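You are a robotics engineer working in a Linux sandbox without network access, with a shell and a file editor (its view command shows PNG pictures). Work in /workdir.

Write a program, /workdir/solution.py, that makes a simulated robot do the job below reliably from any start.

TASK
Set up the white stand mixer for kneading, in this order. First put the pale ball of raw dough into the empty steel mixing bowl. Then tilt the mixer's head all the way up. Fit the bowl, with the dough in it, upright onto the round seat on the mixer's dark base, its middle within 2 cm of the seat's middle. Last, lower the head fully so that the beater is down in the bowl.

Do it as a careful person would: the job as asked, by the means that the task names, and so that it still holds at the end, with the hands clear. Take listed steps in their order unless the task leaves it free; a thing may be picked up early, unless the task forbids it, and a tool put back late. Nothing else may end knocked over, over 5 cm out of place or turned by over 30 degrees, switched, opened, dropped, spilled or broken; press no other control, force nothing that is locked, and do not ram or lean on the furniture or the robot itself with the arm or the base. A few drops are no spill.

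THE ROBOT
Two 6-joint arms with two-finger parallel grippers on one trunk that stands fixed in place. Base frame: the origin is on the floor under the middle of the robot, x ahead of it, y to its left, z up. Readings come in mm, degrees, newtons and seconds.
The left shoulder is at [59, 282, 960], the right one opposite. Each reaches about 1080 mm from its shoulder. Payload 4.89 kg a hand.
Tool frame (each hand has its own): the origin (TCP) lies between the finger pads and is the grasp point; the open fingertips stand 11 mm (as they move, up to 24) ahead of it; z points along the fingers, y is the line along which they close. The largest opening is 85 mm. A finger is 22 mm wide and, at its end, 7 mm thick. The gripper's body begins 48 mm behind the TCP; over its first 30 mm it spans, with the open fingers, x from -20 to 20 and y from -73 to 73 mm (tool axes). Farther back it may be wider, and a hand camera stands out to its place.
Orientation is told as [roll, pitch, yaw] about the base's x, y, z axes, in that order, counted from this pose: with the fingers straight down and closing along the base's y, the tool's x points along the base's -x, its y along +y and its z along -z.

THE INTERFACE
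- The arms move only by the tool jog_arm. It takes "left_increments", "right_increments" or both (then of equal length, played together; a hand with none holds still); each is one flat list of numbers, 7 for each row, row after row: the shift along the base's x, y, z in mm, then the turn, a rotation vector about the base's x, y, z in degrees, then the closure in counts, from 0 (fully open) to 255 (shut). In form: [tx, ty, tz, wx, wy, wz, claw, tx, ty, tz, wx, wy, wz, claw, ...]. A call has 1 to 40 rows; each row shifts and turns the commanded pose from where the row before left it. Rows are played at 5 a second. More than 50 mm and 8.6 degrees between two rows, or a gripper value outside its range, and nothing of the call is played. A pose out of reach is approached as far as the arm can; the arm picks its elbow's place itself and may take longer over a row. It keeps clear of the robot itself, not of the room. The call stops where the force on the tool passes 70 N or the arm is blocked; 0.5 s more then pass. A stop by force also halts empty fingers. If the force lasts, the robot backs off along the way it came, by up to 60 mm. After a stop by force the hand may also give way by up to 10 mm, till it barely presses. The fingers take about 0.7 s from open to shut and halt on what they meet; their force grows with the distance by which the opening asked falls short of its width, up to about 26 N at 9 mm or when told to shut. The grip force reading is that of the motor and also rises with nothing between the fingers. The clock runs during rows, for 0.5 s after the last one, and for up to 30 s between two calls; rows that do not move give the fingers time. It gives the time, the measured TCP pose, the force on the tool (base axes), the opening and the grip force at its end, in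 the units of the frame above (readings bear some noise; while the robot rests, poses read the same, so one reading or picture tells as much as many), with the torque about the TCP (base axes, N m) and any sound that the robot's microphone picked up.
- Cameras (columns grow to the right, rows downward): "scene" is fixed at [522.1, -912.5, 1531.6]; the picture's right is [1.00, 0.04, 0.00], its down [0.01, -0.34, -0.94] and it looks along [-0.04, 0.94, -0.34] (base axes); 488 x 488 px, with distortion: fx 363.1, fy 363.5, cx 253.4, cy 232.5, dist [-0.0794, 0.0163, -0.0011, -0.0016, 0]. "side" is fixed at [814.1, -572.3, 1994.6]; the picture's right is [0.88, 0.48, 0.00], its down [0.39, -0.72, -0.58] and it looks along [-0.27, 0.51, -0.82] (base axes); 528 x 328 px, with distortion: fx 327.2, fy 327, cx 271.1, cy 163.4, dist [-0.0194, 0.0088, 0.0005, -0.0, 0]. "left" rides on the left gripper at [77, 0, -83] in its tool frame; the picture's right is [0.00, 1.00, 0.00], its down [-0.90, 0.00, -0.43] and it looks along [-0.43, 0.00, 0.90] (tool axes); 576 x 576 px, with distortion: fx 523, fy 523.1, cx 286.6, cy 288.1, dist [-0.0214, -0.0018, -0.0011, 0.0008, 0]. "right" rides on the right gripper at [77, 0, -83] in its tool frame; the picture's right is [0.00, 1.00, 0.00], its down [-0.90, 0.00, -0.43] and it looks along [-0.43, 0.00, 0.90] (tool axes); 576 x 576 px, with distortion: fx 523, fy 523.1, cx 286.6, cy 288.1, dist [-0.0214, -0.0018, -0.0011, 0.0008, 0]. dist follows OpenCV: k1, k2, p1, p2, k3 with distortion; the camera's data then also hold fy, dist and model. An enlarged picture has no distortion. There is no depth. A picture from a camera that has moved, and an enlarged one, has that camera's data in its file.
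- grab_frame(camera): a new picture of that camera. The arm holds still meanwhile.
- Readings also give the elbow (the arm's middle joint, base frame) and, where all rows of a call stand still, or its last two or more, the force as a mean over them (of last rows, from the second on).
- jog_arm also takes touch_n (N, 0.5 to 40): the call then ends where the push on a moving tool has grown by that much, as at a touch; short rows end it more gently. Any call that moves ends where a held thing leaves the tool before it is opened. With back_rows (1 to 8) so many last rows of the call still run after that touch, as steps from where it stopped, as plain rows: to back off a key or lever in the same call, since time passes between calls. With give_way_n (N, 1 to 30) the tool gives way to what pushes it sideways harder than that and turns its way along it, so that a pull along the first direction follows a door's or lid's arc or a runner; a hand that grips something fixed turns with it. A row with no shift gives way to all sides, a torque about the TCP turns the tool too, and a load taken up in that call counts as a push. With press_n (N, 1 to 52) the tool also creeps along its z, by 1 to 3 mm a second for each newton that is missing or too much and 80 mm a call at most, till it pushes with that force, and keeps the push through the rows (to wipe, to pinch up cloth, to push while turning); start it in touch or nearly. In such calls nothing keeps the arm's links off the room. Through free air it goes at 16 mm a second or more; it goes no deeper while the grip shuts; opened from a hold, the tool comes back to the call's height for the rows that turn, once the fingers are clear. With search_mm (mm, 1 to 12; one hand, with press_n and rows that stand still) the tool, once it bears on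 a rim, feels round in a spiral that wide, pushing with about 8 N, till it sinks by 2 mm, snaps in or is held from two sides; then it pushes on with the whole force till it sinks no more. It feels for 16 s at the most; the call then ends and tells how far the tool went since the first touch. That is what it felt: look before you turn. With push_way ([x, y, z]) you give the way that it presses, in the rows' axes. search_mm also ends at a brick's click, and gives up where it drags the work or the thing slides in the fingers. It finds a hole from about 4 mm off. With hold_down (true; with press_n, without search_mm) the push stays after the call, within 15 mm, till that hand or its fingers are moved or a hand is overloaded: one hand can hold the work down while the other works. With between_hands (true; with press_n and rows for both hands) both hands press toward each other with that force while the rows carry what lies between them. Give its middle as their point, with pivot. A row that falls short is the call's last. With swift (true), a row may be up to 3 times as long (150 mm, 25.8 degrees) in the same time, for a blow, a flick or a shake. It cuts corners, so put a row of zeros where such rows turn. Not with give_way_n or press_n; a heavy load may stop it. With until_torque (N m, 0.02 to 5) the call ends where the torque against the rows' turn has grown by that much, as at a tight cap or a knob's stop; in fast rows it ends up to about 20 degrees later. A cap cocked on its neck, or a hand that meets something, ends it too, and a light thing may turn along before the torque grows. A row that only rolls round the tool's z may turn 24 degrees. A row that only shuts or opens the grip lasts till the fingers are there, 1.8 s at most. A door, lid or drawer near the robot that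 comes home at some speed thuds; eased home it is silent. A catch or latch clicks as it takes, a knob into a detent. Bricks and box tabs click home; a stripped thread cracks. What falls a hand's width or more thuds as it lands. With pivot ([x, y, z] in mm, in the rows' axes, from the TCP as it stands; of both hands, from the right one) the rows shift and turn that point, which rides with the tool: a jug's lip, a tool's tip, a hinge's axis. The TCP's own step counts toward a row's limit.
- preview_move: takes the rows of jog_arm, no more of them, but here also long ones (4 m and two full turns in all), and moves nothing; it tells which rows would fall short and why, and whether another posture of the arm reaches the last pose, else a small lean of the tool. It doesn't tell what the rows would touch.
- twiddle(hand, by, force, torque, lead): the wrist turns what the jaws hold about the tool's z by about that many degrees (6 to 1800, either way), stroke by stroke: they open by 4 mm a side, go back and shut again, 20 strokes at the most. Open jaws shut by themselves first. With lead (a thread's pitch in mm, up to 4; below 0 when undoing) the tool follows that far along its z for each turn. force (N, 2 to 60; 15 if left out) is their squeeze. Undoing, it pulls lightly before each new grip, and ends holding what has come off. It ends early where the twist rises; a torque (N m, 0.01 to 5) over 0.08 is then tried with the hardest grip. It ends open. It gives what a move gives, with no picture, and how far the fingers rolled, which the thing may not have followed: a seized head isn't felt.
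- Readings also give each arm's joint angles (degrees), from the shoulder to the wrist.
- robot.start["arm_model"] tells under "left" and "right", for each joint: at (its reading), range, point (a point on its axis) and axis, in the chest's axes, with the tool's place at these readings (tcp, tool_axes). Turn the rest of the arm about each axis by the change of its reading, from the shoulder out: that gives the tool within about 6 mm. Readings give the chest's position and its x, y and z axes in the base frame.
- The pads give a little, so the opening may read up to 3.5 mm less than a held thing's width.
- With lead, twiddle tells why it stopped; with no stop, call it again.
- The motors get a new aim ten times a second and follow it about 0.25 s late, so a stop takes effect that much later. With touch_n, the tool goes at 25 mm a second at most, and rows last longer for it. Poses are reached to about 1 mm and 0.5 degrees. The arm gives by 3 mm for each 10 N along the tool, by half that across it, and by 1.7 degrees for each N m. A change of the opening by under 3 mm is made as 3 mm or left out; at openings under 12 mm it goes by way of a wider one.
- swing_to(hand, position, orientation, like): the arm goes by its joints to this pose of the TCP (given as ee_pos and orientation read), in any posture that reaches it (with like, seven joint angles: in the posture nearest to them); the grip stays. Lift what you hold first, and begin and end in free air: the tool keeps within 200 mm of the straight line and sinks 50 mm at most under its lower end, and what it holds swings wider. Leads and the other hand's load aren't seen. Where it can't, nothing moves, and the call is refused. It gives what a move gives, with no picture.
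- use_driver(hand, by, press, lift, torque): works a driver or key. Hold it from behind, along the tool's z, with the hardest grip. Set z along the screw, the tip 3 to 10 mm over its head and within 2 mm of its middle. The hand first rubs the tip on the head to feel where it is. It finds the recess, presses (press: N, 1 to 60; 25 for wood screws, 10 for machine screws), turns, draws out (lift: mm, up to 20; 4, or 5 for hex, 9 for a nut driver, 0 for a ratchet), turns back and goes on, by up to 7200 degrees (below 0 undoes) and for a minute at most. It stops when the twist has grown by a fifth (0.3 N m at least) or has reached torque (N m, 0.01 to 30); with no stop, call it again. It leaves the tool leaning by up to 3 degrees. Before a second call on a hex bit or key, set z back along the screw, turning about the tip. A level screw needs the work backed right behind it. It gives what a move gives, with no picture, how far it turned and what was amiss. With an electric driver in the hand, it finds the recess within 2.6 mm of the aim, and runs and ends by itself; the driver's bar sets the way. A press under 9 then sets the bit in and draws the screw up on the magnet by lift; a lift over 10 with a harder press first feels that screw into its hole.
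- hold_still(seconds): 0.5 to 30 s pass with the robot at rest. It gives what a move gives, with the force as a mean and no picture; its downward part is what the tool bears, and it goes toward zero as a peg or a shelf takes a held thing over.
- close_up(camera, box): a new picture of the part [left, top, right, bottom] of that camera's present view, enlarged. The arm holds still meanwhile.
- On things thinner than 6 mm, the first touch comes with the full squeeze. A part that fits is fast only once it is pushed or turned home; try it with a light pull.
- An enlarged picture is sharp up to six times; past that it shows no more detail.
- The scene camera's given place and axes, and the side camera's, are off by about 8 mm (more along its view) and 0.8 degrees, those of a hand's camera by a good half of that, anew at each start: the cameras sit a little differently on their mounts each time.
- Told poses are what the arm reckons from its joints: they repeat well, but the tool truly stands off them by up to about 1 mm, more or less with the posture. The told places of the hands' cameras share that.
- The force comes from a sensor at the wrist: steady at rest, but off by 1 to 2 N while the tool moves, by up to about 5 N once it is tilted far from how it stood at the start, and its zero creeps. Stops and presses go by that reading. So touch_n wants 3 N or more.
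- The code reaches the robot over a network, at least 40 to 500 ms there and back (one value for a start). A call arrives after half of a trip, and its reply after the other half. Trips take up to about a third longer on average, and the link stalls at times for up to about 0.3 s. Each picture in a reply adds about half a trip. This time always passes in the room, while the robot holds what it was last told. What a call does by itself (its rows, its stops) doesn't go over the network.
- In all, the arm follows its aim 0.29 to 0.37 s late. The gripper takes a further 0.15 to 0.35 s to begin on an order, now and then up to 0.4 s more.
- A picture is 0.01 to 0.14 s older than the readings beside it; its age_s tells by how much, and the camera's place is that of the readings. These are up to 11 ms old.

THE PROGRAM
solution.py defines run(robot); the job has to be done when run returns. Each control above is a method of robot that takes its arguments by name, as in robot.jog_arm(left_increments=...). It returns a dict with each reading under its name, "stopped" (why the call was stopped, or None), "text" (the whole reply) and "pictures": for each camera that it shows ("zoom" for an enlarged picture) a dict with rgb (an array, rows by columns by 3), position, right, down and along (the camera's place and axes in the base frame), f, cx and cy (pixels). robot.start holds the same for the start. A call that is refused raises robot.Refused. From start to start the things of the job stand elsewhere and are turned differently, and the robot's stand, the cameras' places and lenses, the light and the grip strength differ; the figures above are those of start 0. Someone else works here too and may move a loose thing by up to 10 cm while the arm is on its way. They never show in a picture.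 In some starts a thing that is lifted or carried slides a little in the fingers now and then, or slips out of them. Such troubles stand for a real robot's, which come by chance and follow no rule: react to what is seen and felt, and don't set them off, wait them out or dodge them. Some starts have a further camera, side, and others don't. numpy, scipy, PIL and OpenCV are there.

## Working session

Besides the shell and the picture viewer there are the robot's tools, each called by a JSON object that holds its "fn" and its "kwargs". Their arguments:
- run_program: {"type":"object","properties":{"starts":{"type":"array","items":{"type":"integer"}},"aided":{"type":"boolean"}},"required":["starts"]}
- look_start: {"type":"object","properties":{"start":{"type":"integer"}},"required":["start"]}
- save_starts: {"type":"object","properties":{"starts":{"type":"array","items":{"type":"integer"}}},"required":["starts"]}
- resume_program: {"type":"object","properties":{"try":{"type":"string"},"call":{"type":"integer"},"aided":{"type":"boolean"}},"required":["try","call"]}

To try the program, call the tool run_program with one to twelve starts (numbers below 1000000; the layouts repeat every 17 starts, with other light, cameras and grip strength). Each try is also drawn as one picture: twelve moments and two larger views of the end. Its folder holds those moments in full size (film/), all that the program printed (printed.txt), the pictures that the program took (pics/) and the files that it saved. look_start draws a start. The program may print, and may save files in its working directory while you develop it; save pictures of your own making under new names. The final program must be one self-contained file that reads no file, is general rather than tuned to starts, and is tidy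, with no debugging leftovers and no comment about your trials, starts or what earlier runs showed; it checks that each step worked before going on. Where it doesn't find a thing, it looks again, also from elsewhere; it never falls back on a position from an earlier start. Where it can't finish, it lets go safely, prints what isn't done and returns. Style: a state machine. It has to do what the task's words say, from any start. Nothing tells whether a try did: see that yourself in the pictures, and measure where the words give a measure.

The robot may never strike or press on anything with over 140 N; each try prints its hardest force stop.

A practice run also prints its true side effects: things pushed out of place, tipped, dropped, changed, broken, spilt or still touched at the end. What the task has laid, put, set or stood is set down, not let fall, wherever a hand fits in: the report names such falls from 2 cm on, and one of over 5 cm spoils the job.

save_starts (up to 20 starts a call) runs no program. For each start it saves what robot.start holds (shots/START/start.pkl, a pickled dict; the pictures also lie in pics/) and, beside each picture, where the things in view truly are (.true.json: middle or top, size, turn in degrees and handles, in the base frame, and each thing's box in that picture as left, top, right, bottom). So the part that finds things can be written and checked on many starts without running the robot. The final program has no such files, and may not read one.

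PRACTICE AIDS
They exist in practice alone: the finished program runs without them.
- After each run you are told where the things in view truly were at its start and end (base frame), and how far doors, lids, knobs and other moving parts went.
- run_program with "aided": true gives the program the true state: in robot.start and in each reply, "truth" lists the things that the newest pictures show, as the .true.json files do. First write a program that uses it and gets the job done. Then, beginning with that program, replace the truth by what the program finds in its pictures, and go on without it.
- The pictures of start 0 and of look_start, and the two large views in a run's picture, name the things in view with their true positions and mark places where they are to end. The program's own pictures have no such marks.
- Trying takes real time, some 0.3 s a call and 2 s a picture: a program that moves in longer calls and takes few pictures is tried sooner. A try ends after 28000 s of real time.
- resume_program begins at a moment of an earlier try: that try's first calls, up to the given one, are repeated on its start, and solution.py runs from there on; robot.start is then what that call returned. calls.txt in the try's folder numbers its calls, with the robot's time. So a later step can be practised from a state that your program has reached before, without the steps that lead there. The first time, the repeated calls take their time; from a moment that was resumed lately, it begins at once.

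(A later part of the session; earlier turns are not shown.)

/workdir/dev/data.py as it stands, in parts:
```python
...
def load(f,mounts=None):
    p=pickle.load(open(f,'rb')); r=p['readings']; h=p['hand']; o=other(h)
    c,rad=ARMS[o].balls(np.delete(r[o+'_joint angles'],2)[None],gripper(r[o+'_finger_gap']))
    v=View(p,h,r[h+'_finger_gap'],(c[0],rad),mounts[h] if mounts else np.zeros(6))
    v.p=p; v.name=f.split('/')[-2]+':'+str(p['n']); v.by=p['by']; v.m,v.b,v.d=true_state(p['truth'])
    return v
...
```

{"fn": "run_program", "kwargs": {"starts": [6005,6015,6017,60031,60041,60043,6001,6002,6003,6016,70015,80014], "aided": true}}

```text
start 6005: the program ran to its end; ended at 491 s after 257 calls; force stops 0; side effects: none; picture: runs/017_start6005/film.png
truly, at the start (base frame, mm): ball of dough middle [680.0, -350.0, 929.0]; mixer bowl top [670.0, 195.0, 916.0], turned 0.0 degrees; stand mixer head middle [736.0, -95.0, 1196.0], turned to -0.0 degrees (shut 0.0, open 50.0); mixer bowl middle [688.0, 195.0, 985.0], turned 0.0 degrees; stand mixer middle [726.0, -92.0, 1022.0], turned -105.0 degrees; stand mixer speed dial middle [789.0, -185.0, 1198.0], turned to 0.0 degrees (shut 0.0, open 120.0); stand mixer beater middle [659.0, -74.0, 1041.0], turned to 0.0 degrees (shut 0.0, open 180.0); kettle switch middle [721.0, 433.0, 948.0], turned to 0.0 degrees (shut 0.0, open 14.0); kettle lid middle [819.0, 485.0, 1125.0], turned to -0.0 degrees (shut 0.0, open 82.0); kettle middle [818.0, 457.0, 1024.0], turned -90.0 degrees
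truly, at the end (base frame, mm): ball of dough middle [675.0, -57.0, 985.0]; mixer bowl top [658.0, -66.0, 957.0], turned 44.0 degrees; stand mixer head middle [737.0, -95.0, 1196.0], turned to 0.3 degrees (shut 0.0, open 50.0); mixer bowl middle [671.0, -53.0, 1026.0], turned 44.0 degrees; stand mixer middle [726.0, -92.0, 1022.0], turned -105.0 degrees
truly, parts that move: stand mixer head turns from 0 (shut) to 50 (open) degrees: -0 at the start, -0 to 50 on the way, 0.3 at the end; stand mixer speed dial turns from 0 (shut) to 120 (open) degrees: 0 at the start, 0 to 0 on the way, 0 at the end; stand mixer beater turns from 0 (shut) to 180 (open) degrees: 0 at the start, 0 to 79.6 on the way, 78.5 at the end; kettle switch turns from 0 (shut) to 14 (open) degrees: 0 at the start, 0 to 0 on the way, 0 at the end; kettle lid turns from 0 (shut) to 82 (open) degrees: -0 at the start, -0 to -0 on the way, -0 at the end; top oven counter drawer slides from 0 (shut) to 475 (open) mm: 0 at the start, 0 to 0 on the way, 0 at the end; second oven counter drawer slides from 0 (shut) to 475 (open) mm: 0 at the start, 0 to 0 on the way, 0 at the end
Done: the dough is in the bowl, the bowl on its seat and the head down.

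start 6015: the program ran to its end; ended at 421 s after 254 calls; force stops 0; side effects: none; picture: runs/017_start6015/film.png
truly, at the start (base frame, mm): ball of dough middle [680.0, -350.0, 929.0]; mixer bowl top [633.0, 223.0, 916.0], turned 0.0 degrees; stand mixer head middle [694.0, -62.0, 1196.0], turned to -0.0 degrees (shut 0.0, open 50.0); mixer bowl middle [651.0, 223.0, 985.0], turned 0.0 degrees; stand mixer middle [683.0, -62.0, 1022.0], turned -90.0 degrees; stand mixer speed dial middle [768.0, -134.0, 1198.0], turned to 0.0 degrees (shut 0.0, open 120.0); stand mixer beater middle [613.0, -62.0, 1041.0], turned to 0.0 degrees (shut 0.0, open 180.0); kettle switch middle [721.0, 433.0, 948.0], turned to 0.0 degrees (shut 0.0, open 14.0); kettle lid middle [819.0, 485.0, 1125.0], turned to -0.0 degrees (shut 0.0, open 82.0); kettle middle [818.0, 457.0, 1024.0], turned -90.0 degrees
truly, at the end (base frame, mm): ball of dough middle [630.0, -81.0, 987.0]; mixer bowl top [619.0, -62.0, 957.0], turned -64.0 degrees; stand mixer head middle [694.0, -62.0, 1196.0], turned to 0.2 degrees (shut 0.0, open 50.0); mixer bowl middle [627.0, -78.0, 1026.0], turned -64.0 degrees; stand mixer middle [683.0, -62.0, 1022.0], turned -90.0 degrees
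truly, parts that move: stand mixer head turns from 0 (shut) to 50 (open) degrees: -0 at the start, -0 to 50 on the way, 0.2 at the end; stand mixer speed dial turns from 0 (shut) to 120 (open) degrees: 0 at the start, 0 to 0 on the way, 0 at the end; stand mixer beater turns from 0 (shut) to 180 (open) degrees: 0 at the start, -37.3 to 0.1 on the way, -37.3 at the end; kettle switch turns from 0 (shut) to 14 (open) degrees: 0 at the start, 0 to 0 on the way, 0 at the end; kettle lid turns from 0 (shut) to 82 (open) degrees: -0 at the start, -0 to -0 on the way, -0 at the end; top oven counter drawer slides from 0 (shut) to 475 (open) mm: 0 at the start, 0 to 0 on the way, 0 at the end; second oven counter drawer slides from 0 (shut) to 475 (open) mm: 0 at the start, 0 to 0 on the way, 0 at the end
Done: the dough is in the bowl, the bowl on its seat and the head down.

start 6017: the program ran to its end; ended at 448 s after 257 calls; force stops 0; side effects: none; picture: runs/017_start6017/film.png
truly, at the start (base frame, mm): ball of dough middle [680.0, -400.0, 929.0]; stand mixer head middle [781.0, -105.0, 1196.0], turned to -0.0 degrees (shut 0.0, open 50.0); mixer bowl middle [773.0, 153.0, 985.0], turned 0.0 degrees; stand mixer middle [770.0, -104.0, 1022.0], turned -94.0 degrees; kettle lid middle [819.0, 435.0, 1125.0], turned to -0.0 degrees (shut 0.0, open 82.0); kettle switch middle [721.0, 383.0, 948.0], turned to 0.0 degrees (shut 0.0, open 14.0); kettle middle [818.0, 407.0, 1024.0], turned -90.0 degrees
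truly, at the end (base frame, mm): ball of dough middle [712.0, -116.0, 984.0]; mixer bowl top [706.0, -103.0, 957.0], turned -69.0 degrees; stand mixer head middle [781.0, -105.0, 1196.0], turned to 0.3 degrees (shut 0.0, open 50.0); mixer bowl middle [713.0, -120.0, 1026.0], turned -69.0 degrees; stand mixer middle [770.0, -104.0, 1022.0], turned -94.0 degrees
truly, parts that move: stand mixer head turns from 0 (shut) to 50 (open) degrees: -0 at the start, -0 to 50 on the way, 0.3 at the end; kettle lid turns from 0 (shut) to 82 (open) degrees: -0 at the start, -0 to -0 on the way, -0 at the end; kettle switch turns from 0 (shut) to 14 (open) degrees: 0 at the start, 0 to 0 on the way, 0 at the end; stand mixer beater turns from 0 (shut) to 180 (open) degrees: 0 at the start, -11.9 to 0.1 on the way, -11.8 at the end; stand mixer speed dial turns from 0 (shut) to 120 (open) degrees: 0 at the start, 0 to 0 on the way, 0 at the end; top oven counter drawer slides from 0 (shut) to 475 (open) mm: 0 at the start, 0 to 0 on the way, 0 at the end; second oven counter drawer slides from 0 (shut) to 475 (open) mm: 0 at the start, 0 to 0 on the way, 0 at the end
Done: the dough is in the bowl, the bowl on its seat and the head down.

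start 60031: the program ran to its end; ended at 423 s after 257 calls; force stops 0; side effects: none; picture: runs/017_start60031/film.png
truly, at the start (base frame, mm): ball of dough middle [680.0, -350.0, 929.0]; mixer bowl top [670.0, 195.0, 916.0], turned 0.0 degrees; stand mixer head middle [736.0, -95.0, 1196.0], turned to -0.0 degrees (shut 0.0, open 50.0); mixer bowl middle [688.0, 195.0, 985.0], turned 0.0 degrees; stand mixer middle [726.0, -92.0, 1022.0], turned -105.0 degrees; stand mixer speed dial middle [789.0, -185.0, 1198.0], turned to 0.0 degrees (shut 0.0, open 120.0); stand mixer beater middle [659.0, -74.0, 1041.0], turned to 0.0 degrees (shut 0.0, open 180.0); kettle switch middle [721.0, 433.0, 948.0], turned to 0.0 degrees (shut 0.0, open 14.0); kettle lid middle [819.0, 485.0, 1125.0], turned to -0.0 degrees (shut 0.0, open 82.0); kettle middle [818.0, 457.0, 1024.0], turned -90.0 degrees
truly, at the end (base frame, mm): ball of dough middle [678.0, -66.0, 986.0]; stand mixer head middle [737.0, -95.0, 1196.0], turned to 0.3 degrees (shut 0.0, open 50.0); mixer bowl middle [672.0, -58.0, 1026.0], turned 50.0 degrees; stand mixer middle [726.0, -92.0, 1022.0], turned -105.0 degrees
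truly, parts that move: stand mixer head turns from 0 (shut) to 50 (open) degrees: -0 at the start, -0 to 50 on the way, 0.3 at the end; stand mixer speed dial turns from 0 (shut) to 120 (open) degrees: 0 at the start, 0 to 0 on the way, 0 at the end; stand mixer beater turns from 0 (shut) to 180 (open) degrees: 0 at the start, 0 to 8.8 on the way, 8.8 at the end; kettle switch turns from 0 (shut) to 14 (open) degrees: 0 at the start, 0 to 0 on the way, 0 at the end; kettle lid turns from 0 (shut) to 82 (open) degrees: -0 at the start, -0 to -0 on the way, -0 at the end; top oven counter drawer slides from 0 (shut) to 475 (open) mm: 0 at the start, 0 to 0 on the way, 0 at the end; second oven counter drawer slides from 0 (shut) to 475 (open) mm: 0 at the start, 0 to 0 on the way, 0 at the end
Done: the dough is in the bowl, the bowl on its seat and the head down.

start 60041: the program ran to its end; ended at 396 s after 261 calls; force stops 0; side effects: none; picture: runs/017_start60041/film.png
truly, at the start (base frame, mm): ball of dough middle [680.0, -350.0, 929.0]; mixer bowl top [633.0, 223.0, 916.0], turned 0.0 degrees; stand mixer head middle [694.0, -62.0, 1196.0], turned to -0.0 degrees (shut 0.0, open 50.0); mixer bowl middle [651.0, 223.0, 985.0], turned 0.0 degrees; stand mixer middle [683.0, -62.0, 1022.0], turned -90.0 degrees; stand mixer speed dial middle [768.0, -134.0, 1198.0], turned to 0.0 degrees (shut 0.0, open 120.0); stand mixer beater middle [613.0, -62.0, 1041.0], turned to 0.0 degrees (shut 0.0, open 180.0); kettle switch middle [721.0, 433.0, 948.0], turned to 0.0 degrees (shut 0.0, open 14.0); kettle lid middle [819.0, 485.0, 1125.0], turned to -0.0 degrees (shut 0.0, open 82.0); kettle middle [818.0, 457.0, 1024.0], turned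 -90.0 degrees
truly, at the end (base frame, mm): ball of dough middle [628.0, -84.0, 988.0]; mixer bowl top [618.0, -64.0, 957.0], turned -66.0 degrees; stand mixer head middle [694.0, -62.0, 1196.0], turned to 0.0 degrees (shut 0.0, open 50.0); mixer bowl middle [625.0, -81.0, 1026.0], turned -66.0 degrees; stand mixer middle [683.0, -62.0, 1022.0], turned -90.0 degrees
truly, parts that move: stand mixer head turns from 0 (shut) to 50 (open) degrees: -0 at the start, -0 to 50 on the way, 0 at the end; stand mixer speed dial turns from 0 (shut) to 120 (open) degrees: 0 at the start, 0 to 0 on the way, 0 at the end; stand mixer beater turns from 0 (shut) to 180 (open) degrees: 0 at the start, -38.5 to 0.1 on the way, -38.5 at the end; kettle switch turns from 0 (shut) to 14 (open) degrees: 0 at the start, 0 to 0 on the way, 0 at the end; kettle lid turns from 0 (shut) to 82 (open) degrees: -0 at the start, -0 to -0 on the way, -0 at the end; top oven counter drawer slides from 0 (shut) to 475 (open) mm: 0 at the start, 0 to 0 on the way, 0 at the end; second oven counter drawer slides from 0 (shut) to 475 (open) mm: 0 at the start, 0 to 0 on the way, 0 at the end
Done: the dough is in the bowl, the bowl on its seat and the head down.

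start 60043: the program ran to its end; ended at 505 s after 298 calls; force stops 0; side effects: none; picture: runs/017_start60043/film.png
truly, at the start (base frame, mm): ball of dough middle [680.0, -400.0, 929.0]; mixer bowl top [755.0, 153.0, 916.0], turned 0.0 degrees; stand mixer head middle [781.0, -105.0, 1196.0], turned to -0.0 degrees (shut 0.0, open 50.0); mixer bowl middle [773.0, 153.0, 985.0], turned 0.0 degrees; stand mixer middle [770.0, -104.0, 1022.0], turned -94.0 degrees; kettle lid middle [819.0, 435.0, 1125.0], turned to -0.0 degrees (shut 0.0, open 82.0); kettle switch middle [721.0, 383.0, 948.0], turned to 0.0 degrees (shut 0.0, open 14.0); kettle middle [818.0, 407.0, 1024.0], turned -90.0 degrees
truly, at the end (base frame, mm): ball of dough middle [713.0, -98.0, 983.0]; mixer bowl top [701.0, -107.0, 957.0], turned 70.0 degrees; stand mixer head middle [781.0, -105.0, 1197.0], turned to 0.6 degrees (shut 0.0, open 50.0); mixer bowl middle [707.0, -90.0, 1026.0], turned 70.0 degrees; stand mixer middle [770.0, -104.0, 1022.0], turned -94.0 degrees
truly, parts that move: stand mixer head turns from 0 (shut) to 50 (open) degrees: -0 at the start, -0 to 50 on the way, 0.6 at the end; kettle lid turns from 0 (shut) to 82 (open) degrees: -0 at the start, -0 to -0 on the way, -0 at the end; kettle switch turns from 0 (shut) to 14 (open) degrees: 0 at the start, 0 to 0 on the way, 0 at the end; stand mixer beater turns from 0 (shut) to 180 (open) degrees: 0 at the start, -42.6 to 0.1 on the way, -32.9 at the end; stand mixer speed dial turns from 0 (shut) to 120 (open) degrees: 0 at the start, 0 to 0 on the way, 0 at the end; top oven counter drawer slides from 0 (shut) to 475 (open) mm: 0 at the start, 0 to 0 on the way, 0 at the end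; second oven counter drawer slides from 0 (shut) to 475 (open) mm: 0 at the start, 0 to 0 on the way, 0 at the end
seat_bowl: the right hand stopped on its way: stopped in row 15 (right hand): the force on the tool changed by as much as was asked; the commanded pose now lies on the row's line, as far along as the tool got
Done: the dough is in the bowl, the bowl on its seat and the head down.

start 6001: the program ran to its end; ended at 338 s after 217 calls; force stops 0; side effects: none; picture: runs/017_start6001/film.png
truly, at the start (base frame, mm): ball of dough middle [680.0, -350.0, 929.0]; mixer bowl top [616.0, 219.0, 916.0], turned 0.0 degrees; stand mixer head middle [715.0, -105.0, 1196.0], turned to -0.0 degrees (shut 0.0, open 50.0); mixer bowl middle [634.0, 219.0, 985.0], turned 0.0 degrees; stand mixer middle [704.0, -106.0, 1022.0], turned -88.0 degrees; stand mixer beater middle [634.0, -109.0, 1041.0], turned to 0.0 degrees (shut 0.0, open 180.0); stand mixer speed dial middle [792.0, -175.0, 1198.0], turned to 0.0 degrees (shut 0.0, open 120.0); kettle switch middle [721.0, 433.0, 948.0], turned to 0.0 degrees (shut 0.0, open 14.0); kettle lid middle [819.0, 485.0, 1125.0], turned to -0.0 degrees (shut 0.0, open 82.0); kettle middle [818.0, 457.0, 1024.0], turned -90.0 degrees
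truly, at the end (base frame, mm): ball of dough middle [648.0, -123.0, 985.0]; mixer bowl top [639.0, -109.0, 957.0], turned -61.0 degrees; stand mixer head middle [715.0, -105.0, 1197.0], turned to 0.4 degrees (shut 0.0, open 50.0); mixer bowl middle [648.0, -125.0, 1026.0], turned -61.0 degrees; stand mixer middle [704.0, -106.0, 1022.0], turned -88.0 degrees
truly, parts that move: stand mixer head turns from 0 (shut) to 50 (open) degrees: -0 at the start, -0 to 50 on the way, 0.4 at the end; stand mixer beater turns from 0 (shut) to 180 (open) degrees: 0 at the start, -23.9 to 0.1 on the way, -23.9 at the end; stand mixer speed dial turns from 0 (shut) to 120 (open) degrees: 0 at the start, 0 to 0 on the way, 0 at the end; kettle switch turns from 0 (shut) to 14 (open) degrees: 0 at the start, 0 to 0 on the way, 0 at the end; kettle lid turns from 0 (shut) to 82 (open) degrees: -0 at the start, -0 to -0 on the way, -0 at the end; top oven counter drawer slides from 0 (shut) to 475 (open) mm: 0 at the start, 0 to 0 on the way, 0 at the end; second oven counter drawer slides from 0 (shut) to 475 (open) mm: 0 at the start, 0 to 0 on the way, 0 at the end
Done: the dough is in the bowl, the bowl on its seat and the head down.

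start 6002: the program ran to its end; ended at 344 s after 210 calls; force stops 0; side effects: none; picture: runs/017_start6002/film.png
truly, at the start (base frame, mm): ball of dough middle [680.0, -450.0, 929.0]; stand mixer head middle [949.0, -179.0, 1196.0], turned to -0.0 degrees (shut 0.0, open 50.0); mixer bowl middle [643.0, 58.0, 985.0], turned 0.0 degrees; stand mixer middle [949.0, -190.0, 1022.0], turned -2.0 degrees; kettle lid middle [819.0, 385.0, 1125.0], turned to -0.0 degrees (shut 0.0, open 82.0); kettle switch middle [721.0, 333.0, 948.0], turned to 0.0 degrees (shut 0.0, open 14.0); kettle middle [818.0, 357.0, 1024.0], turned -90.0 degrees; kettle base middle [818.0, 388.0, 921.0], turned -90.0 degrees
truly, at the end (base frame, mm): ball of dough middle [948.0, -263.0, 981.0]; mixer bowl top [943.0, -262.0, 957.0], turned 1.0 degrees; stand mixer head middle [949.0, -179.0, 1197.0], turned to 0.7 degrees (shut 0.0, open 50.0); mixer bowl middle [961.0, -262.0, 1026.0], turned 1.0 degrees; stand mixer middle [949.0, -190.0, 1022.0], turned -2.0 degrees; stand mixer speed dial middle [1025.0, -107.0, 1199.0], turned to 0.0 degrees (shut 0.0, open 120.0); kettle lid middle [819.0, 385.0, 1125.0], turned to -0.0 degrees (shut 0.0, open 82.0)
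truly, parts that move: stand mixer head turns from 0 (shut) to 50 (open) degrees: -0 at the start, -0 to 50 on the way, 0.7 at the end; kettle lid turns from 0 (shut) to 82 (open) degrees: -0 at the start, -0 to -0 on the way, -0 at the end; kettle switch turns from 0 (shut) to 14 (open) degrees: 0 at the start, 0 to 0 on the way, 0 at the end; stand mixer beater turns from 0 (shut) to 180 (open) degrees: 0 at the start, -38.2 to 0.1 on the way, -38.2 at the end; stand mixer speed dial turns from 0 (shut) to 120 (open) degrees: 0 at the start, 0 to 0 on the way, 0 at the end; top oven counter drawer slides from 0 (shut) to 475 (open) mm: 0 at the start, 0 to 0 on the way, 0 at the end; second oven counter drawer slides from 0 (shut) to 475 (open) mm: 0 at the start, 0 to 0 on the way, 0 at the end
Done: the dough is in the bowl, the bowl on its seat and the head down.

start 6003: the program ran to its end; ended at 390 s after 221 calls; force stops 0; side effects: none; picture: runs/017_start6003/film.png
truly, at the start (base frame, mm): ball of dough middle [680.0, -350.0, 929.0]; mixer bowl top [678.0, 161.0, 916.0], turned 0.0 degrees; stand mixer head middle [913.0, -212.0, 1196.0], turned to -0.0 degrees (shut 0.0, open 50.0); mixer bowl middle [696.0, 161.0, 985.0], turned 0.0 degrees; stand mixer middle [913.0, -201.0, 1022.0], turned -180.0 degrees; stand mixer speed dial middle [841.0, -287.0, 1198.0], turned to 0.0 degrees (shut 0.0, open 120.0); kettle switch middle [721.0, 433.0, 948.0], turned to 0.0 degrees (shut 0.0, open 14.0); kettle lid middle [819.0, 485.0, 1125.0], turned to -0.0 degrees (shut 0.0, open 82.0); kettle middle [818.0, 457.0, 1024.0], turned -90.0 degrees
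truly, at the end (base frame, mm): ball of dough middle [918.0, -129.0, 981.0]; mixer bowl top [911.0, -129.0, 957.0], turned 1.0 degrees; stand mixer head middle [913.0, -212.0, 1197.0], turned to 0.7 degrees (shut 0.0, open 50.0); mixer bowl middle [929.0, -129.0, 1026.0], turned 1.0 degrees; stand mixer middle [913.0, -201.0, 1022.0], turned -180.0 degrees; stand mixer speed dial middle [841.0, -287.0, 1199.0], turned to 0.0 degrees (shut 0.0, open 120.0)
truly, parts that move: stand mixer head turns from 0 (shut) to 50 (open) degrees: -0 at the start, -0 to 50 on the way, 0.7 at the end; stand mixer speed dial turns from 0 (shut) to 120 (open) degrees: 0 at the start, 0 to 0 on the way, 0 at the end; kettle switch turns from 0 (shut) to 14 (open) degrees: 0 at the start, 0 to 0 on the way, 0 at the end; kettle lid turns from 0 (shut) to 82 (open) degrees: -0 at the start, -0 to -0 on the way, -0 at the end; stand mixer beater turns from 0 (shut) to 180 (open) degrees: 0 at the start, 0 to 3.6 on the way, 3.6 at the end; top oven counter drawer slides from 0 (shut) to 475 (open) mm: 0 at the start, 0 to 0 on the way, 0 at the end; second oven counter drawer slides from 0 (shut) to 475 (open) mm: 0 at the start, 0 to 0 on the way, 0 at the end
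Done: the dough is in the bowl, the bowl on its seat and the head down.

start 6016: the program ran to its end; ended at 336 s after 212 calls; force stops 0; side effects: none; picture: runs/017_start6016/film.png
truly, at the start (base frame, mm): ball of dough middle [730.0, -400.0, 929.0]; stand mixer head middle [947.0, -174.0, 1196.0], turned to -0.0 degrees (shut 0.0, open 50.0); mixer bowl middle [830.0, 83.0, 985.0], turned 0.0 degrees; stand mixer middle [937.0, -174.0, 1022.0], turned -92.0 degrees; kettle switch middle [771.0, 383.0, 948.0], turned to 0.0 degrees (shut 0.0, open 14.0); kettle lid middle [869.0, 435.0, 1125.0], turned to -0.0 degrees (shut 0.0, open 82.0); stand mixer beater middle [867.0, -172.0, 1041.0], turned to -0.0 degrees (shut 0.0, open 180.0); kettle middle [868.0, 407.0, 1024.0], turned -90.0 degrees
truly, at the end (base frame, mm): ball of dough middle [879.0, -195.0, 988.0]; mixer bowl top [866.0, -176.0, 957.0], turned -65.0 degrees; stand mixer head middle [947.0, -174.0, 1196.0], turned to 0.1 degrees (shut 0.0, open 50.0); mixer bowl middle [873.0, -192.0, 1026.0], turned -65.0 degrees; stand mixer middle [936.0, -174.0, 1022.0], turned -92.0 degrees
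truly, parts that move: stand mixer head turns from 0 (shut) to 50 (open) degrees: -0 at the start, -0 to 50 on the way, 0.1 at the end; kettle switch turns from 0 (shut) to 14 (open) degrees: 0 at the start, 0 to 0 on the way, 0 at the end; kettle lid turns from 0 (shut) to 82 (open) degrees: -0 at the start, -0 to -0 on the way, -0 at the end; stand mixer beater turns from 0 (shut) to 180 (open) degrees: -0 at the start, -26.1 to 0.1 on the way, -26.1 at the end; stand mixer speed dial turns from 0 (shut) to 120 (open) degrees: 0 at the start, 0 to 0 on the way, 0 at the end; top oven counter drawer slides from 0 (shut) to 475 (open) mm: 0 at the start, 0 to 0 on the way, 0 at the end; second oven counter drawer slides from 0 (shut) to 475 (open) mm: 0 at the start, 0 to 0 on the way, 0 at the end
Done: the dough is in the bowl, the bowl on its seat and the head down.

start 70015: the program ran to its end; ended at 339 s after 221 calls; force stops 0; side effects: none; picture: runs/017_start70015/film.png
truly, at the start (base frame, mm): ball of dough middle [680.0, -450.0, 929.0]; stand mixer head middle [827.0, -206.0, 1196.0], turned to -0.0 degrees (shut 0.0, open 50.0); mixer bowl middle [761.0, 125.0, 985.0], turned 0.0 degrees; stand mixer middle [817.0, -201.0, 1022.0], turned -116.0 degrees; kettle lid middle [819.0, 385.0, 1125.0], turned to -0.0 degrees (shut 0.0, open 82.0); kettle switch middle [721.0, 333.0, 948.0], turned to 0.0 degrees (shut 0.0, open 14.0); kettle middle [818.0, 357.0, 1024.0], turned -90.0 degrees; kettle base middle [818.0, 388.0, 921.0], turned -90.0 degrees
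truly, at the end (base frame, mm): ball of dough middle [783.0, -161.0, 990.0]; mixer bowl top [758.0, -168.0, 957.0], turned 35.0 degrees; stand mixer head middle [827.0, -206.0, 1196.0], turned to 0.0 degrees (shut 0.0, open 50.0); mixer bowl middle [773.0, -157.0, 1026.0], turned 35.0 degrees; stand mixer middle [817.0, -201.0, 1022.0], turned -116.0 degrees
truly, parts that move: stand mixer head turns from 0 (shut) to 50 (open) degrees: -0 at the start, -0 to 50 on the way, 0 at the end; kettle lid turns from 0 (shut) to 82 (open) degrees: -0 at the start, -0 to -0 on the way, -0 at the end; kettle switch turns from 0 (shut) to 14 (open) degrees: 0 at the start, 0 to 0 on the way, 0 at the end; stand mixer speed dial turns from 0 (shut) to 120 (open) degrees: 0 at the start, 0 to 0 on the way, 0 at the end; stand mixer beater turns from 0 (shut) to 180 (open) degrees: 0 at the start, 0 to 22 on the way, 22 at the end; top oven counter drawer slides from 0 (shut) to 475 (open) mm: 0 at the start, 0 to 0 on the way, 0 at the end; second oven counter drawer slides from 0 (shut) to 475 (open) mm: 0 at the start, 0 to 0 on the way, 0 at the end
Done: the dough is in the bowl, the bowl on its seat and the head down.

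start 80014: the program ran to its end; ended at 359 s after 206 calls; force stops 0; side effects: none; picture: runs/017_start80014/film.png
truly, at the start (base frame, mm): ball of dough middle [730.0, -400.0, 929.0]; mixer bowl top [729.0, 161.0, 916.0], turned 0.0 degrees; stand mixer head middle [993.0, -97.0, 1196.0], turned to -0.0 degrees (shut 0.0, open 50.0); mixer bowl middle [747.0, 161.0, 985.0], turned 0.0 degrees; stand mixer middle [982.0, -97.0, 1022.0], turned -93.0 degrees; kettle switch middle [771.0, 383.0, 948.0], turned to 0.0 degrees (shut 0.0, open 14.0); kettle lid middle [869.0, 435.0, 1125.0], turned to -0.0 degrees (shut 0.0, open 82.0); kettle middle [868.0, 407.0, 1024.0], turned -90.0 degrees
truly, at the end (base frame, mm): ball of dough middle [907.0, -101.0, 986.0]; mixer bowl top [887.0, -93.0, 957.0], turned -62.0 degrees; stand mixer head middle [969.0, -93.0, 1196.0], turned to 0.3 degrees (shut 0.0, open 50.0); mixer bowl middle [895.0, -110.0, 1026.0], turned -62.0 degrees; stand mixer middle [958.0, -93.0, 1022.0], turned -90.0 degrees; kettle lid middle [869.0, 435.0, 1125.0], turned to -0.0 degrees (shut 0.0, open 82.0)
truly, parts that move: stand mixer head turns from 0 (shut) to 50 (open) degrees: -0 at the start, -0 to 50 on the way, 0.3 at the end; kettle switch turns from 0 (shut) to 14 (open) degrees: 0 at the start, 0 to 0 on the way, 0 at the end; kettle lid turns from 0 (shut) to 82 (open) degrees: -0 at the start, -0 to -0 on the way, -0 at the end; stand mixer beater turns from 0 (shut) to 180 (open) degrees: 0 at the start, 0 to 23.8 on the way, 13.6 at the end; stand mixer speed dial turns from 0 (shut) to 120 (open) degrees: 0 at the start, 0 to 0 on the way, 0 at the end; top oven counter drawer slides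 from 0 (shut) to 475 (open) mm: 0 at the start, 0 to 0 on the way, 0 at the end; second oven counter drawer slides from 0 (shut) to 475 (open) mm: 0 at the start, 0 to 0 on the way, 0 at the end
Done: the dough is in the bowl, the bowl on its seat and the head down.
```

```bash
cd /workdir; python dev/sum.py 017 | cut -c1-200
```

```text
== 017_start6001 survey put_do raise_ seat_b lower_
   ear 0T/14.8 0T/15.4 | dough 4.4 19.2 11.1 977.7] | bowl 10.3 6.7 | off [7.6 -1.6] [-5.8 1.] | fb 1 2 4 | chk 2.2 0
== 017_start6002 survey put_do raise_ seat_b lower_
   ear 0T/11.2 0T/10.8 | dough 3.6 19.6 9.5 976.5] | bowl 10.0 7.2 | off [1. -4.5] [0.9 -4.5] | fb 1 1 3 | chk 2.1 0
== 017_start6003 survey put_do raise_ seat_b lower_
   ear 0T/13.4 0T/13.5 | dough 3.9 19.5 9.6 973.8] | bowl 10.5 8.2 | off [2.3 4.5] [-0.2 2.5] | fb 0 1 4 | chk 5.1 0
== 017_start60031 survey put_do make_r survey put_do raise_ seat_b lower_
   ear 0T/-0.9 3T/10.6 3T/11.2 | dough 4.0 18.8 8.7 979.7] | bowl 6.0 5.2 10.3 5.2 | off [7.8 -1.4] [-1.6 -1.1] | fb 2 2 0 3 | chk 2.7 0
== 017_start60041 survey put_do make_r survey put_do raise_ seat_b lower_
   ear 0T/-0.2 -6T/15.7 -6T/16.0 | dough 3.2 20.4 11.7 976.6] | bowl 6.4 2.7 9.5 10.4 | off [0.7 0.2] [-6.5 1.9] | fb 1 1 2 3 | chk 2.4 0
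== 017_start60043 survey put_do make_r survey put_do raise_ seat_b survey seat_b lower_
   TROUBLE the right hand stopped on its way: stopped in row 15 (right hand): the force on the tool changed by as much as was asked; the commanded pose now lies on the row's
   ear 0T/-1.4 0T/13.7 0T/13.2 6T/13.3 | dough 3.9 18.4 11.1 975.3] | bowl 6.3 5.2 10.1 5.6 9.9 6.0 | off [9.9 3.6] [-2.4 7.8] | fb 0 1 1 2 1 | chk 1.7 0
== 017_start6005 survey put_do make_r survey put_do raise_ seat_b lower_
   ear 0T/-0.8 0T/13.1 -3T/13.4 | dough 4.1 20.4 11.5 976.9] | bowl 6.9 5.2 10.2 7.2 | off [2. -7.3] [1.6 -6.6] | fb 2 2 0 4 | chk 2.1 0
== 017_start6015 survey put_do make_r survey put_do raise_ seat_b lower_
   ear 0T/-0.3 -3T/13.8 -3T/13.9 | dough 4.1 19.6 12.1 978.] | bowl 6.7 3.2 10.6 6.0 | off [-1.4 -1.] [-7.1 -0.1] | fb 6 2 3 3 | chk 1.1 0
== 017_start6016 survey put_do raise_ seat_b lower_
   ear 0T/11.9 0T/11.6 | dough 3.8 18.9 11.4 978.] | bowl 11.4 6.5 | off [8.1 2.8] [0.3 3.9] | fb 4 2 4 | chk 2.7 0
== 017_start6017 survey put_do make_r survey put_do raise_ seat_b lower_
   MISS 4.1 [530.9 -1.7 1287.] [531.6 -5.7 1287.3] [1.7 -1.4 0.8] [17.6, 12.0, 0.0, 61.1, 76.4, 59.6, 4.2]
   ear 0T/-1.8 -3T/13.0 -3T/13.2 | dough 4.0 19.8 10.9 976.8] | bowl 5.9 3.2 10.8 7.7 | off [7.7 2.9] [-7.3 3.7] | fb 3 1 0 2 | chk 2.8 0
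== 017_start70015 survey put_do raise_ seat_b lower_
   ear 0T/12.6 0T/9.3 | dough 4.2 22.0 11.2 982.7] | bowl 10.2 10.5 | off [8. -2.8] [-2.9 -2.7] | fb 2 1 2 | chk 2.1 0
== 017_start80014 survey put_do raise_ seat_b lower_
   ear 0T/12.1 0T/12.5 | dough 4.3 19.5 9.2 972.8] | bowl 10.4 7.2 | off [7.3 1.7] [0.6 0.5] | fb 2 1 7 | chk 3.5 0
```

```bash
cd /workdir; export OMP_NUM_THREADS=1; grep -v '^  tilt' runs/017_start60043/log.txt | sed -e 's/ \+/ /g' | awk '/STATE seat_bowl/{f=1} f' | head -30 | cut -c1-200; python - <<'E'
import pickle,glob
for f in sorted(glob.glob('/workdir/runs/017_start60043/v*.pkl')):
    p=pickle.load(open(f,'rb')); print(p['n'],p['by'][-2][:9],p['truth']['stand mixer beater']['now'] if 'stand mixer beater' in p['fresh'] else '-',end=' | ')
E
ls runs/017_start60043/film
```

```text
STATE seat_bowl 263.2
settled err m[ 0.3 -0.2 0.1 0.1] b[ 0.5 0.5 0. -0.5] 
ear 0.0 True yellow 13.2
RimGrip(hand='right', flip=-1, around=195, lean=-30) [697.7 -99.4 951. -60. ]
check mixer [-0.5 0.7 0.3 0. ]
follow bowl err m[ 0.3 -0.2 0.1 0.1] b[-0.9 0.4 0. -0.5] [-1.4 -0. 0. ]
bowl weight 10.1 5.6 34.1 [-0.28, 0.96, 0.03]
STOP stopped in row 15 (right hand): the force on the tool change [ 544.7 117.7 1111. ] [ 628.4 -30.1 1105. ] [ 0.6 0.5 -9.8] 7.6
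TROUBLE the right hand stopped on its way: stopped in row 15 (right hand): the force on the tool changed by as much as was asked; the commanded pose now lies on the row's line, as far along as the too
STOP stopped in row 2 (right hand): the force on the tool changed [ 515.3 155.7 1066.7] [515.1 155.9 910. ] [ 1.8 1. -3.2] 4.0
 set down 7 [ 514. 154.6 1066.5] [-5.1 -2.4 16.6] [-0.3, 0.34, -0.04] 4.0
STATE survey 322.2
settled err m[ 0.9 -0.4 -0.1 0.2] b[ 1.9 0.3 0. -5.1] 
survey err m[ 0.9 -0.4 -0.1 0.2] b[ 1.9 0.3 0. -5.1] None True
STATE seat_bowl 338.1
settled err m[ 0.9 -0.4 -0.1 0.2] b[ 0.1 0.3 0. -5.1] 
ear 6.0 True yellow 13.3
RimGrip(hand='left', flip=1, around=60, lean=30) [698.3 -99.4 951. 66. ]
check mixer [-1.3 -1. 0.2 -0.1]
follow bowl err m[ 0.9 -0.4 -0.1 0.2] b[ 1.7 -1.4 0. 0.9] [ 1.5 -1.7 0. ]
bowl weight 9.9 6.0 34.5 [0.79, -0.42, 0.0]
 moved ball of dough [623.0, 179.0, 949.0] [700.0, -89.0, 1009.0] None None shot 36
 moved mixer bowl [627.0, 183.0, 985.0] [701.0, -82.0, 1045.0] 68.0 5 shot 36
check mixer [-1.6 -1.7 0.3 -0.1]
STOP stopped in row 6 (left hand): the force on the tool changed [ 640.9 -19.8 1087.2] [ 640.7 -20.1 1062. ] [-1.7 -0.6 -8.8] 5.2
 set down 4 [ 641.2 -19.5 1084.7] [-3.1 0.5 -0.8] [0.44, -0.26, 0.12] 4.8
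 moved ball of dough [700.0, -89.0, 1009.0] [698.0, -91.0, 989.0] None None shot 37
 moved mixer bowl [701.0, -82.0, 1045.0] [697.0, -86.0, 1026.0] 67.0 0 shot 37
settled err m[ 0.6 -0.3 -0.1 0. ] b[ 0.9 0.4 0. -1.5] 
bowl off [9.9 3.6 0. ]
1 survey - | 2 survey - | 3 survey - | 4 survey - | 5 look_at_b 0.0 | 6 look_at_b 0.0 | 7 make_room 0.0 | 8 make_room 0.0 | 9 make_room 0.0 | 10 survey - | 11 survey - | 12 survey - | 13 survey - | 14 pick_doug 0.0 | 15 put_dough 0.0 | 16 look_at_b 0.0 | 17 look_at_b 0.0 | 18 look_at_m 0.0 | 19 look_at_m - | 20 raise_hea 0.0 | 21 raise_hea 0.0 | 22 look_at_m 0.0 | 23 look_at_m 0.0 | 24 look_at_b 0.0 | 25 look_at_b 0.0 | 26 seat_bowl 0.0 | 27 seat_bowl 0.0 | 28 survey 0.0 | 29 survey 0.0 | 30 survey 0.0 | 31 survey 0.0 | 32 look_at_b 0.0 | 33 look_at_b 0.0 | 34 seat_bowl 0.0 | 35 seat_bowl 0.0 | 36 seat_bowl 0.0 | 37 look_at_m 0.0 | 38 look_at_m 0.0 | 39 lower_hea 0.0 | 40 lower_hea 0.0 | 41 look_at_m - | 42 look_at_m - | 00_0s.png
01_27s.png
02_53s.png
03_81s.png
04_107s.png
05_144s.png
06_172s.png
07_214s.png
08_265s.png
09_332s.png
10_411s.png
11_505s.png
```

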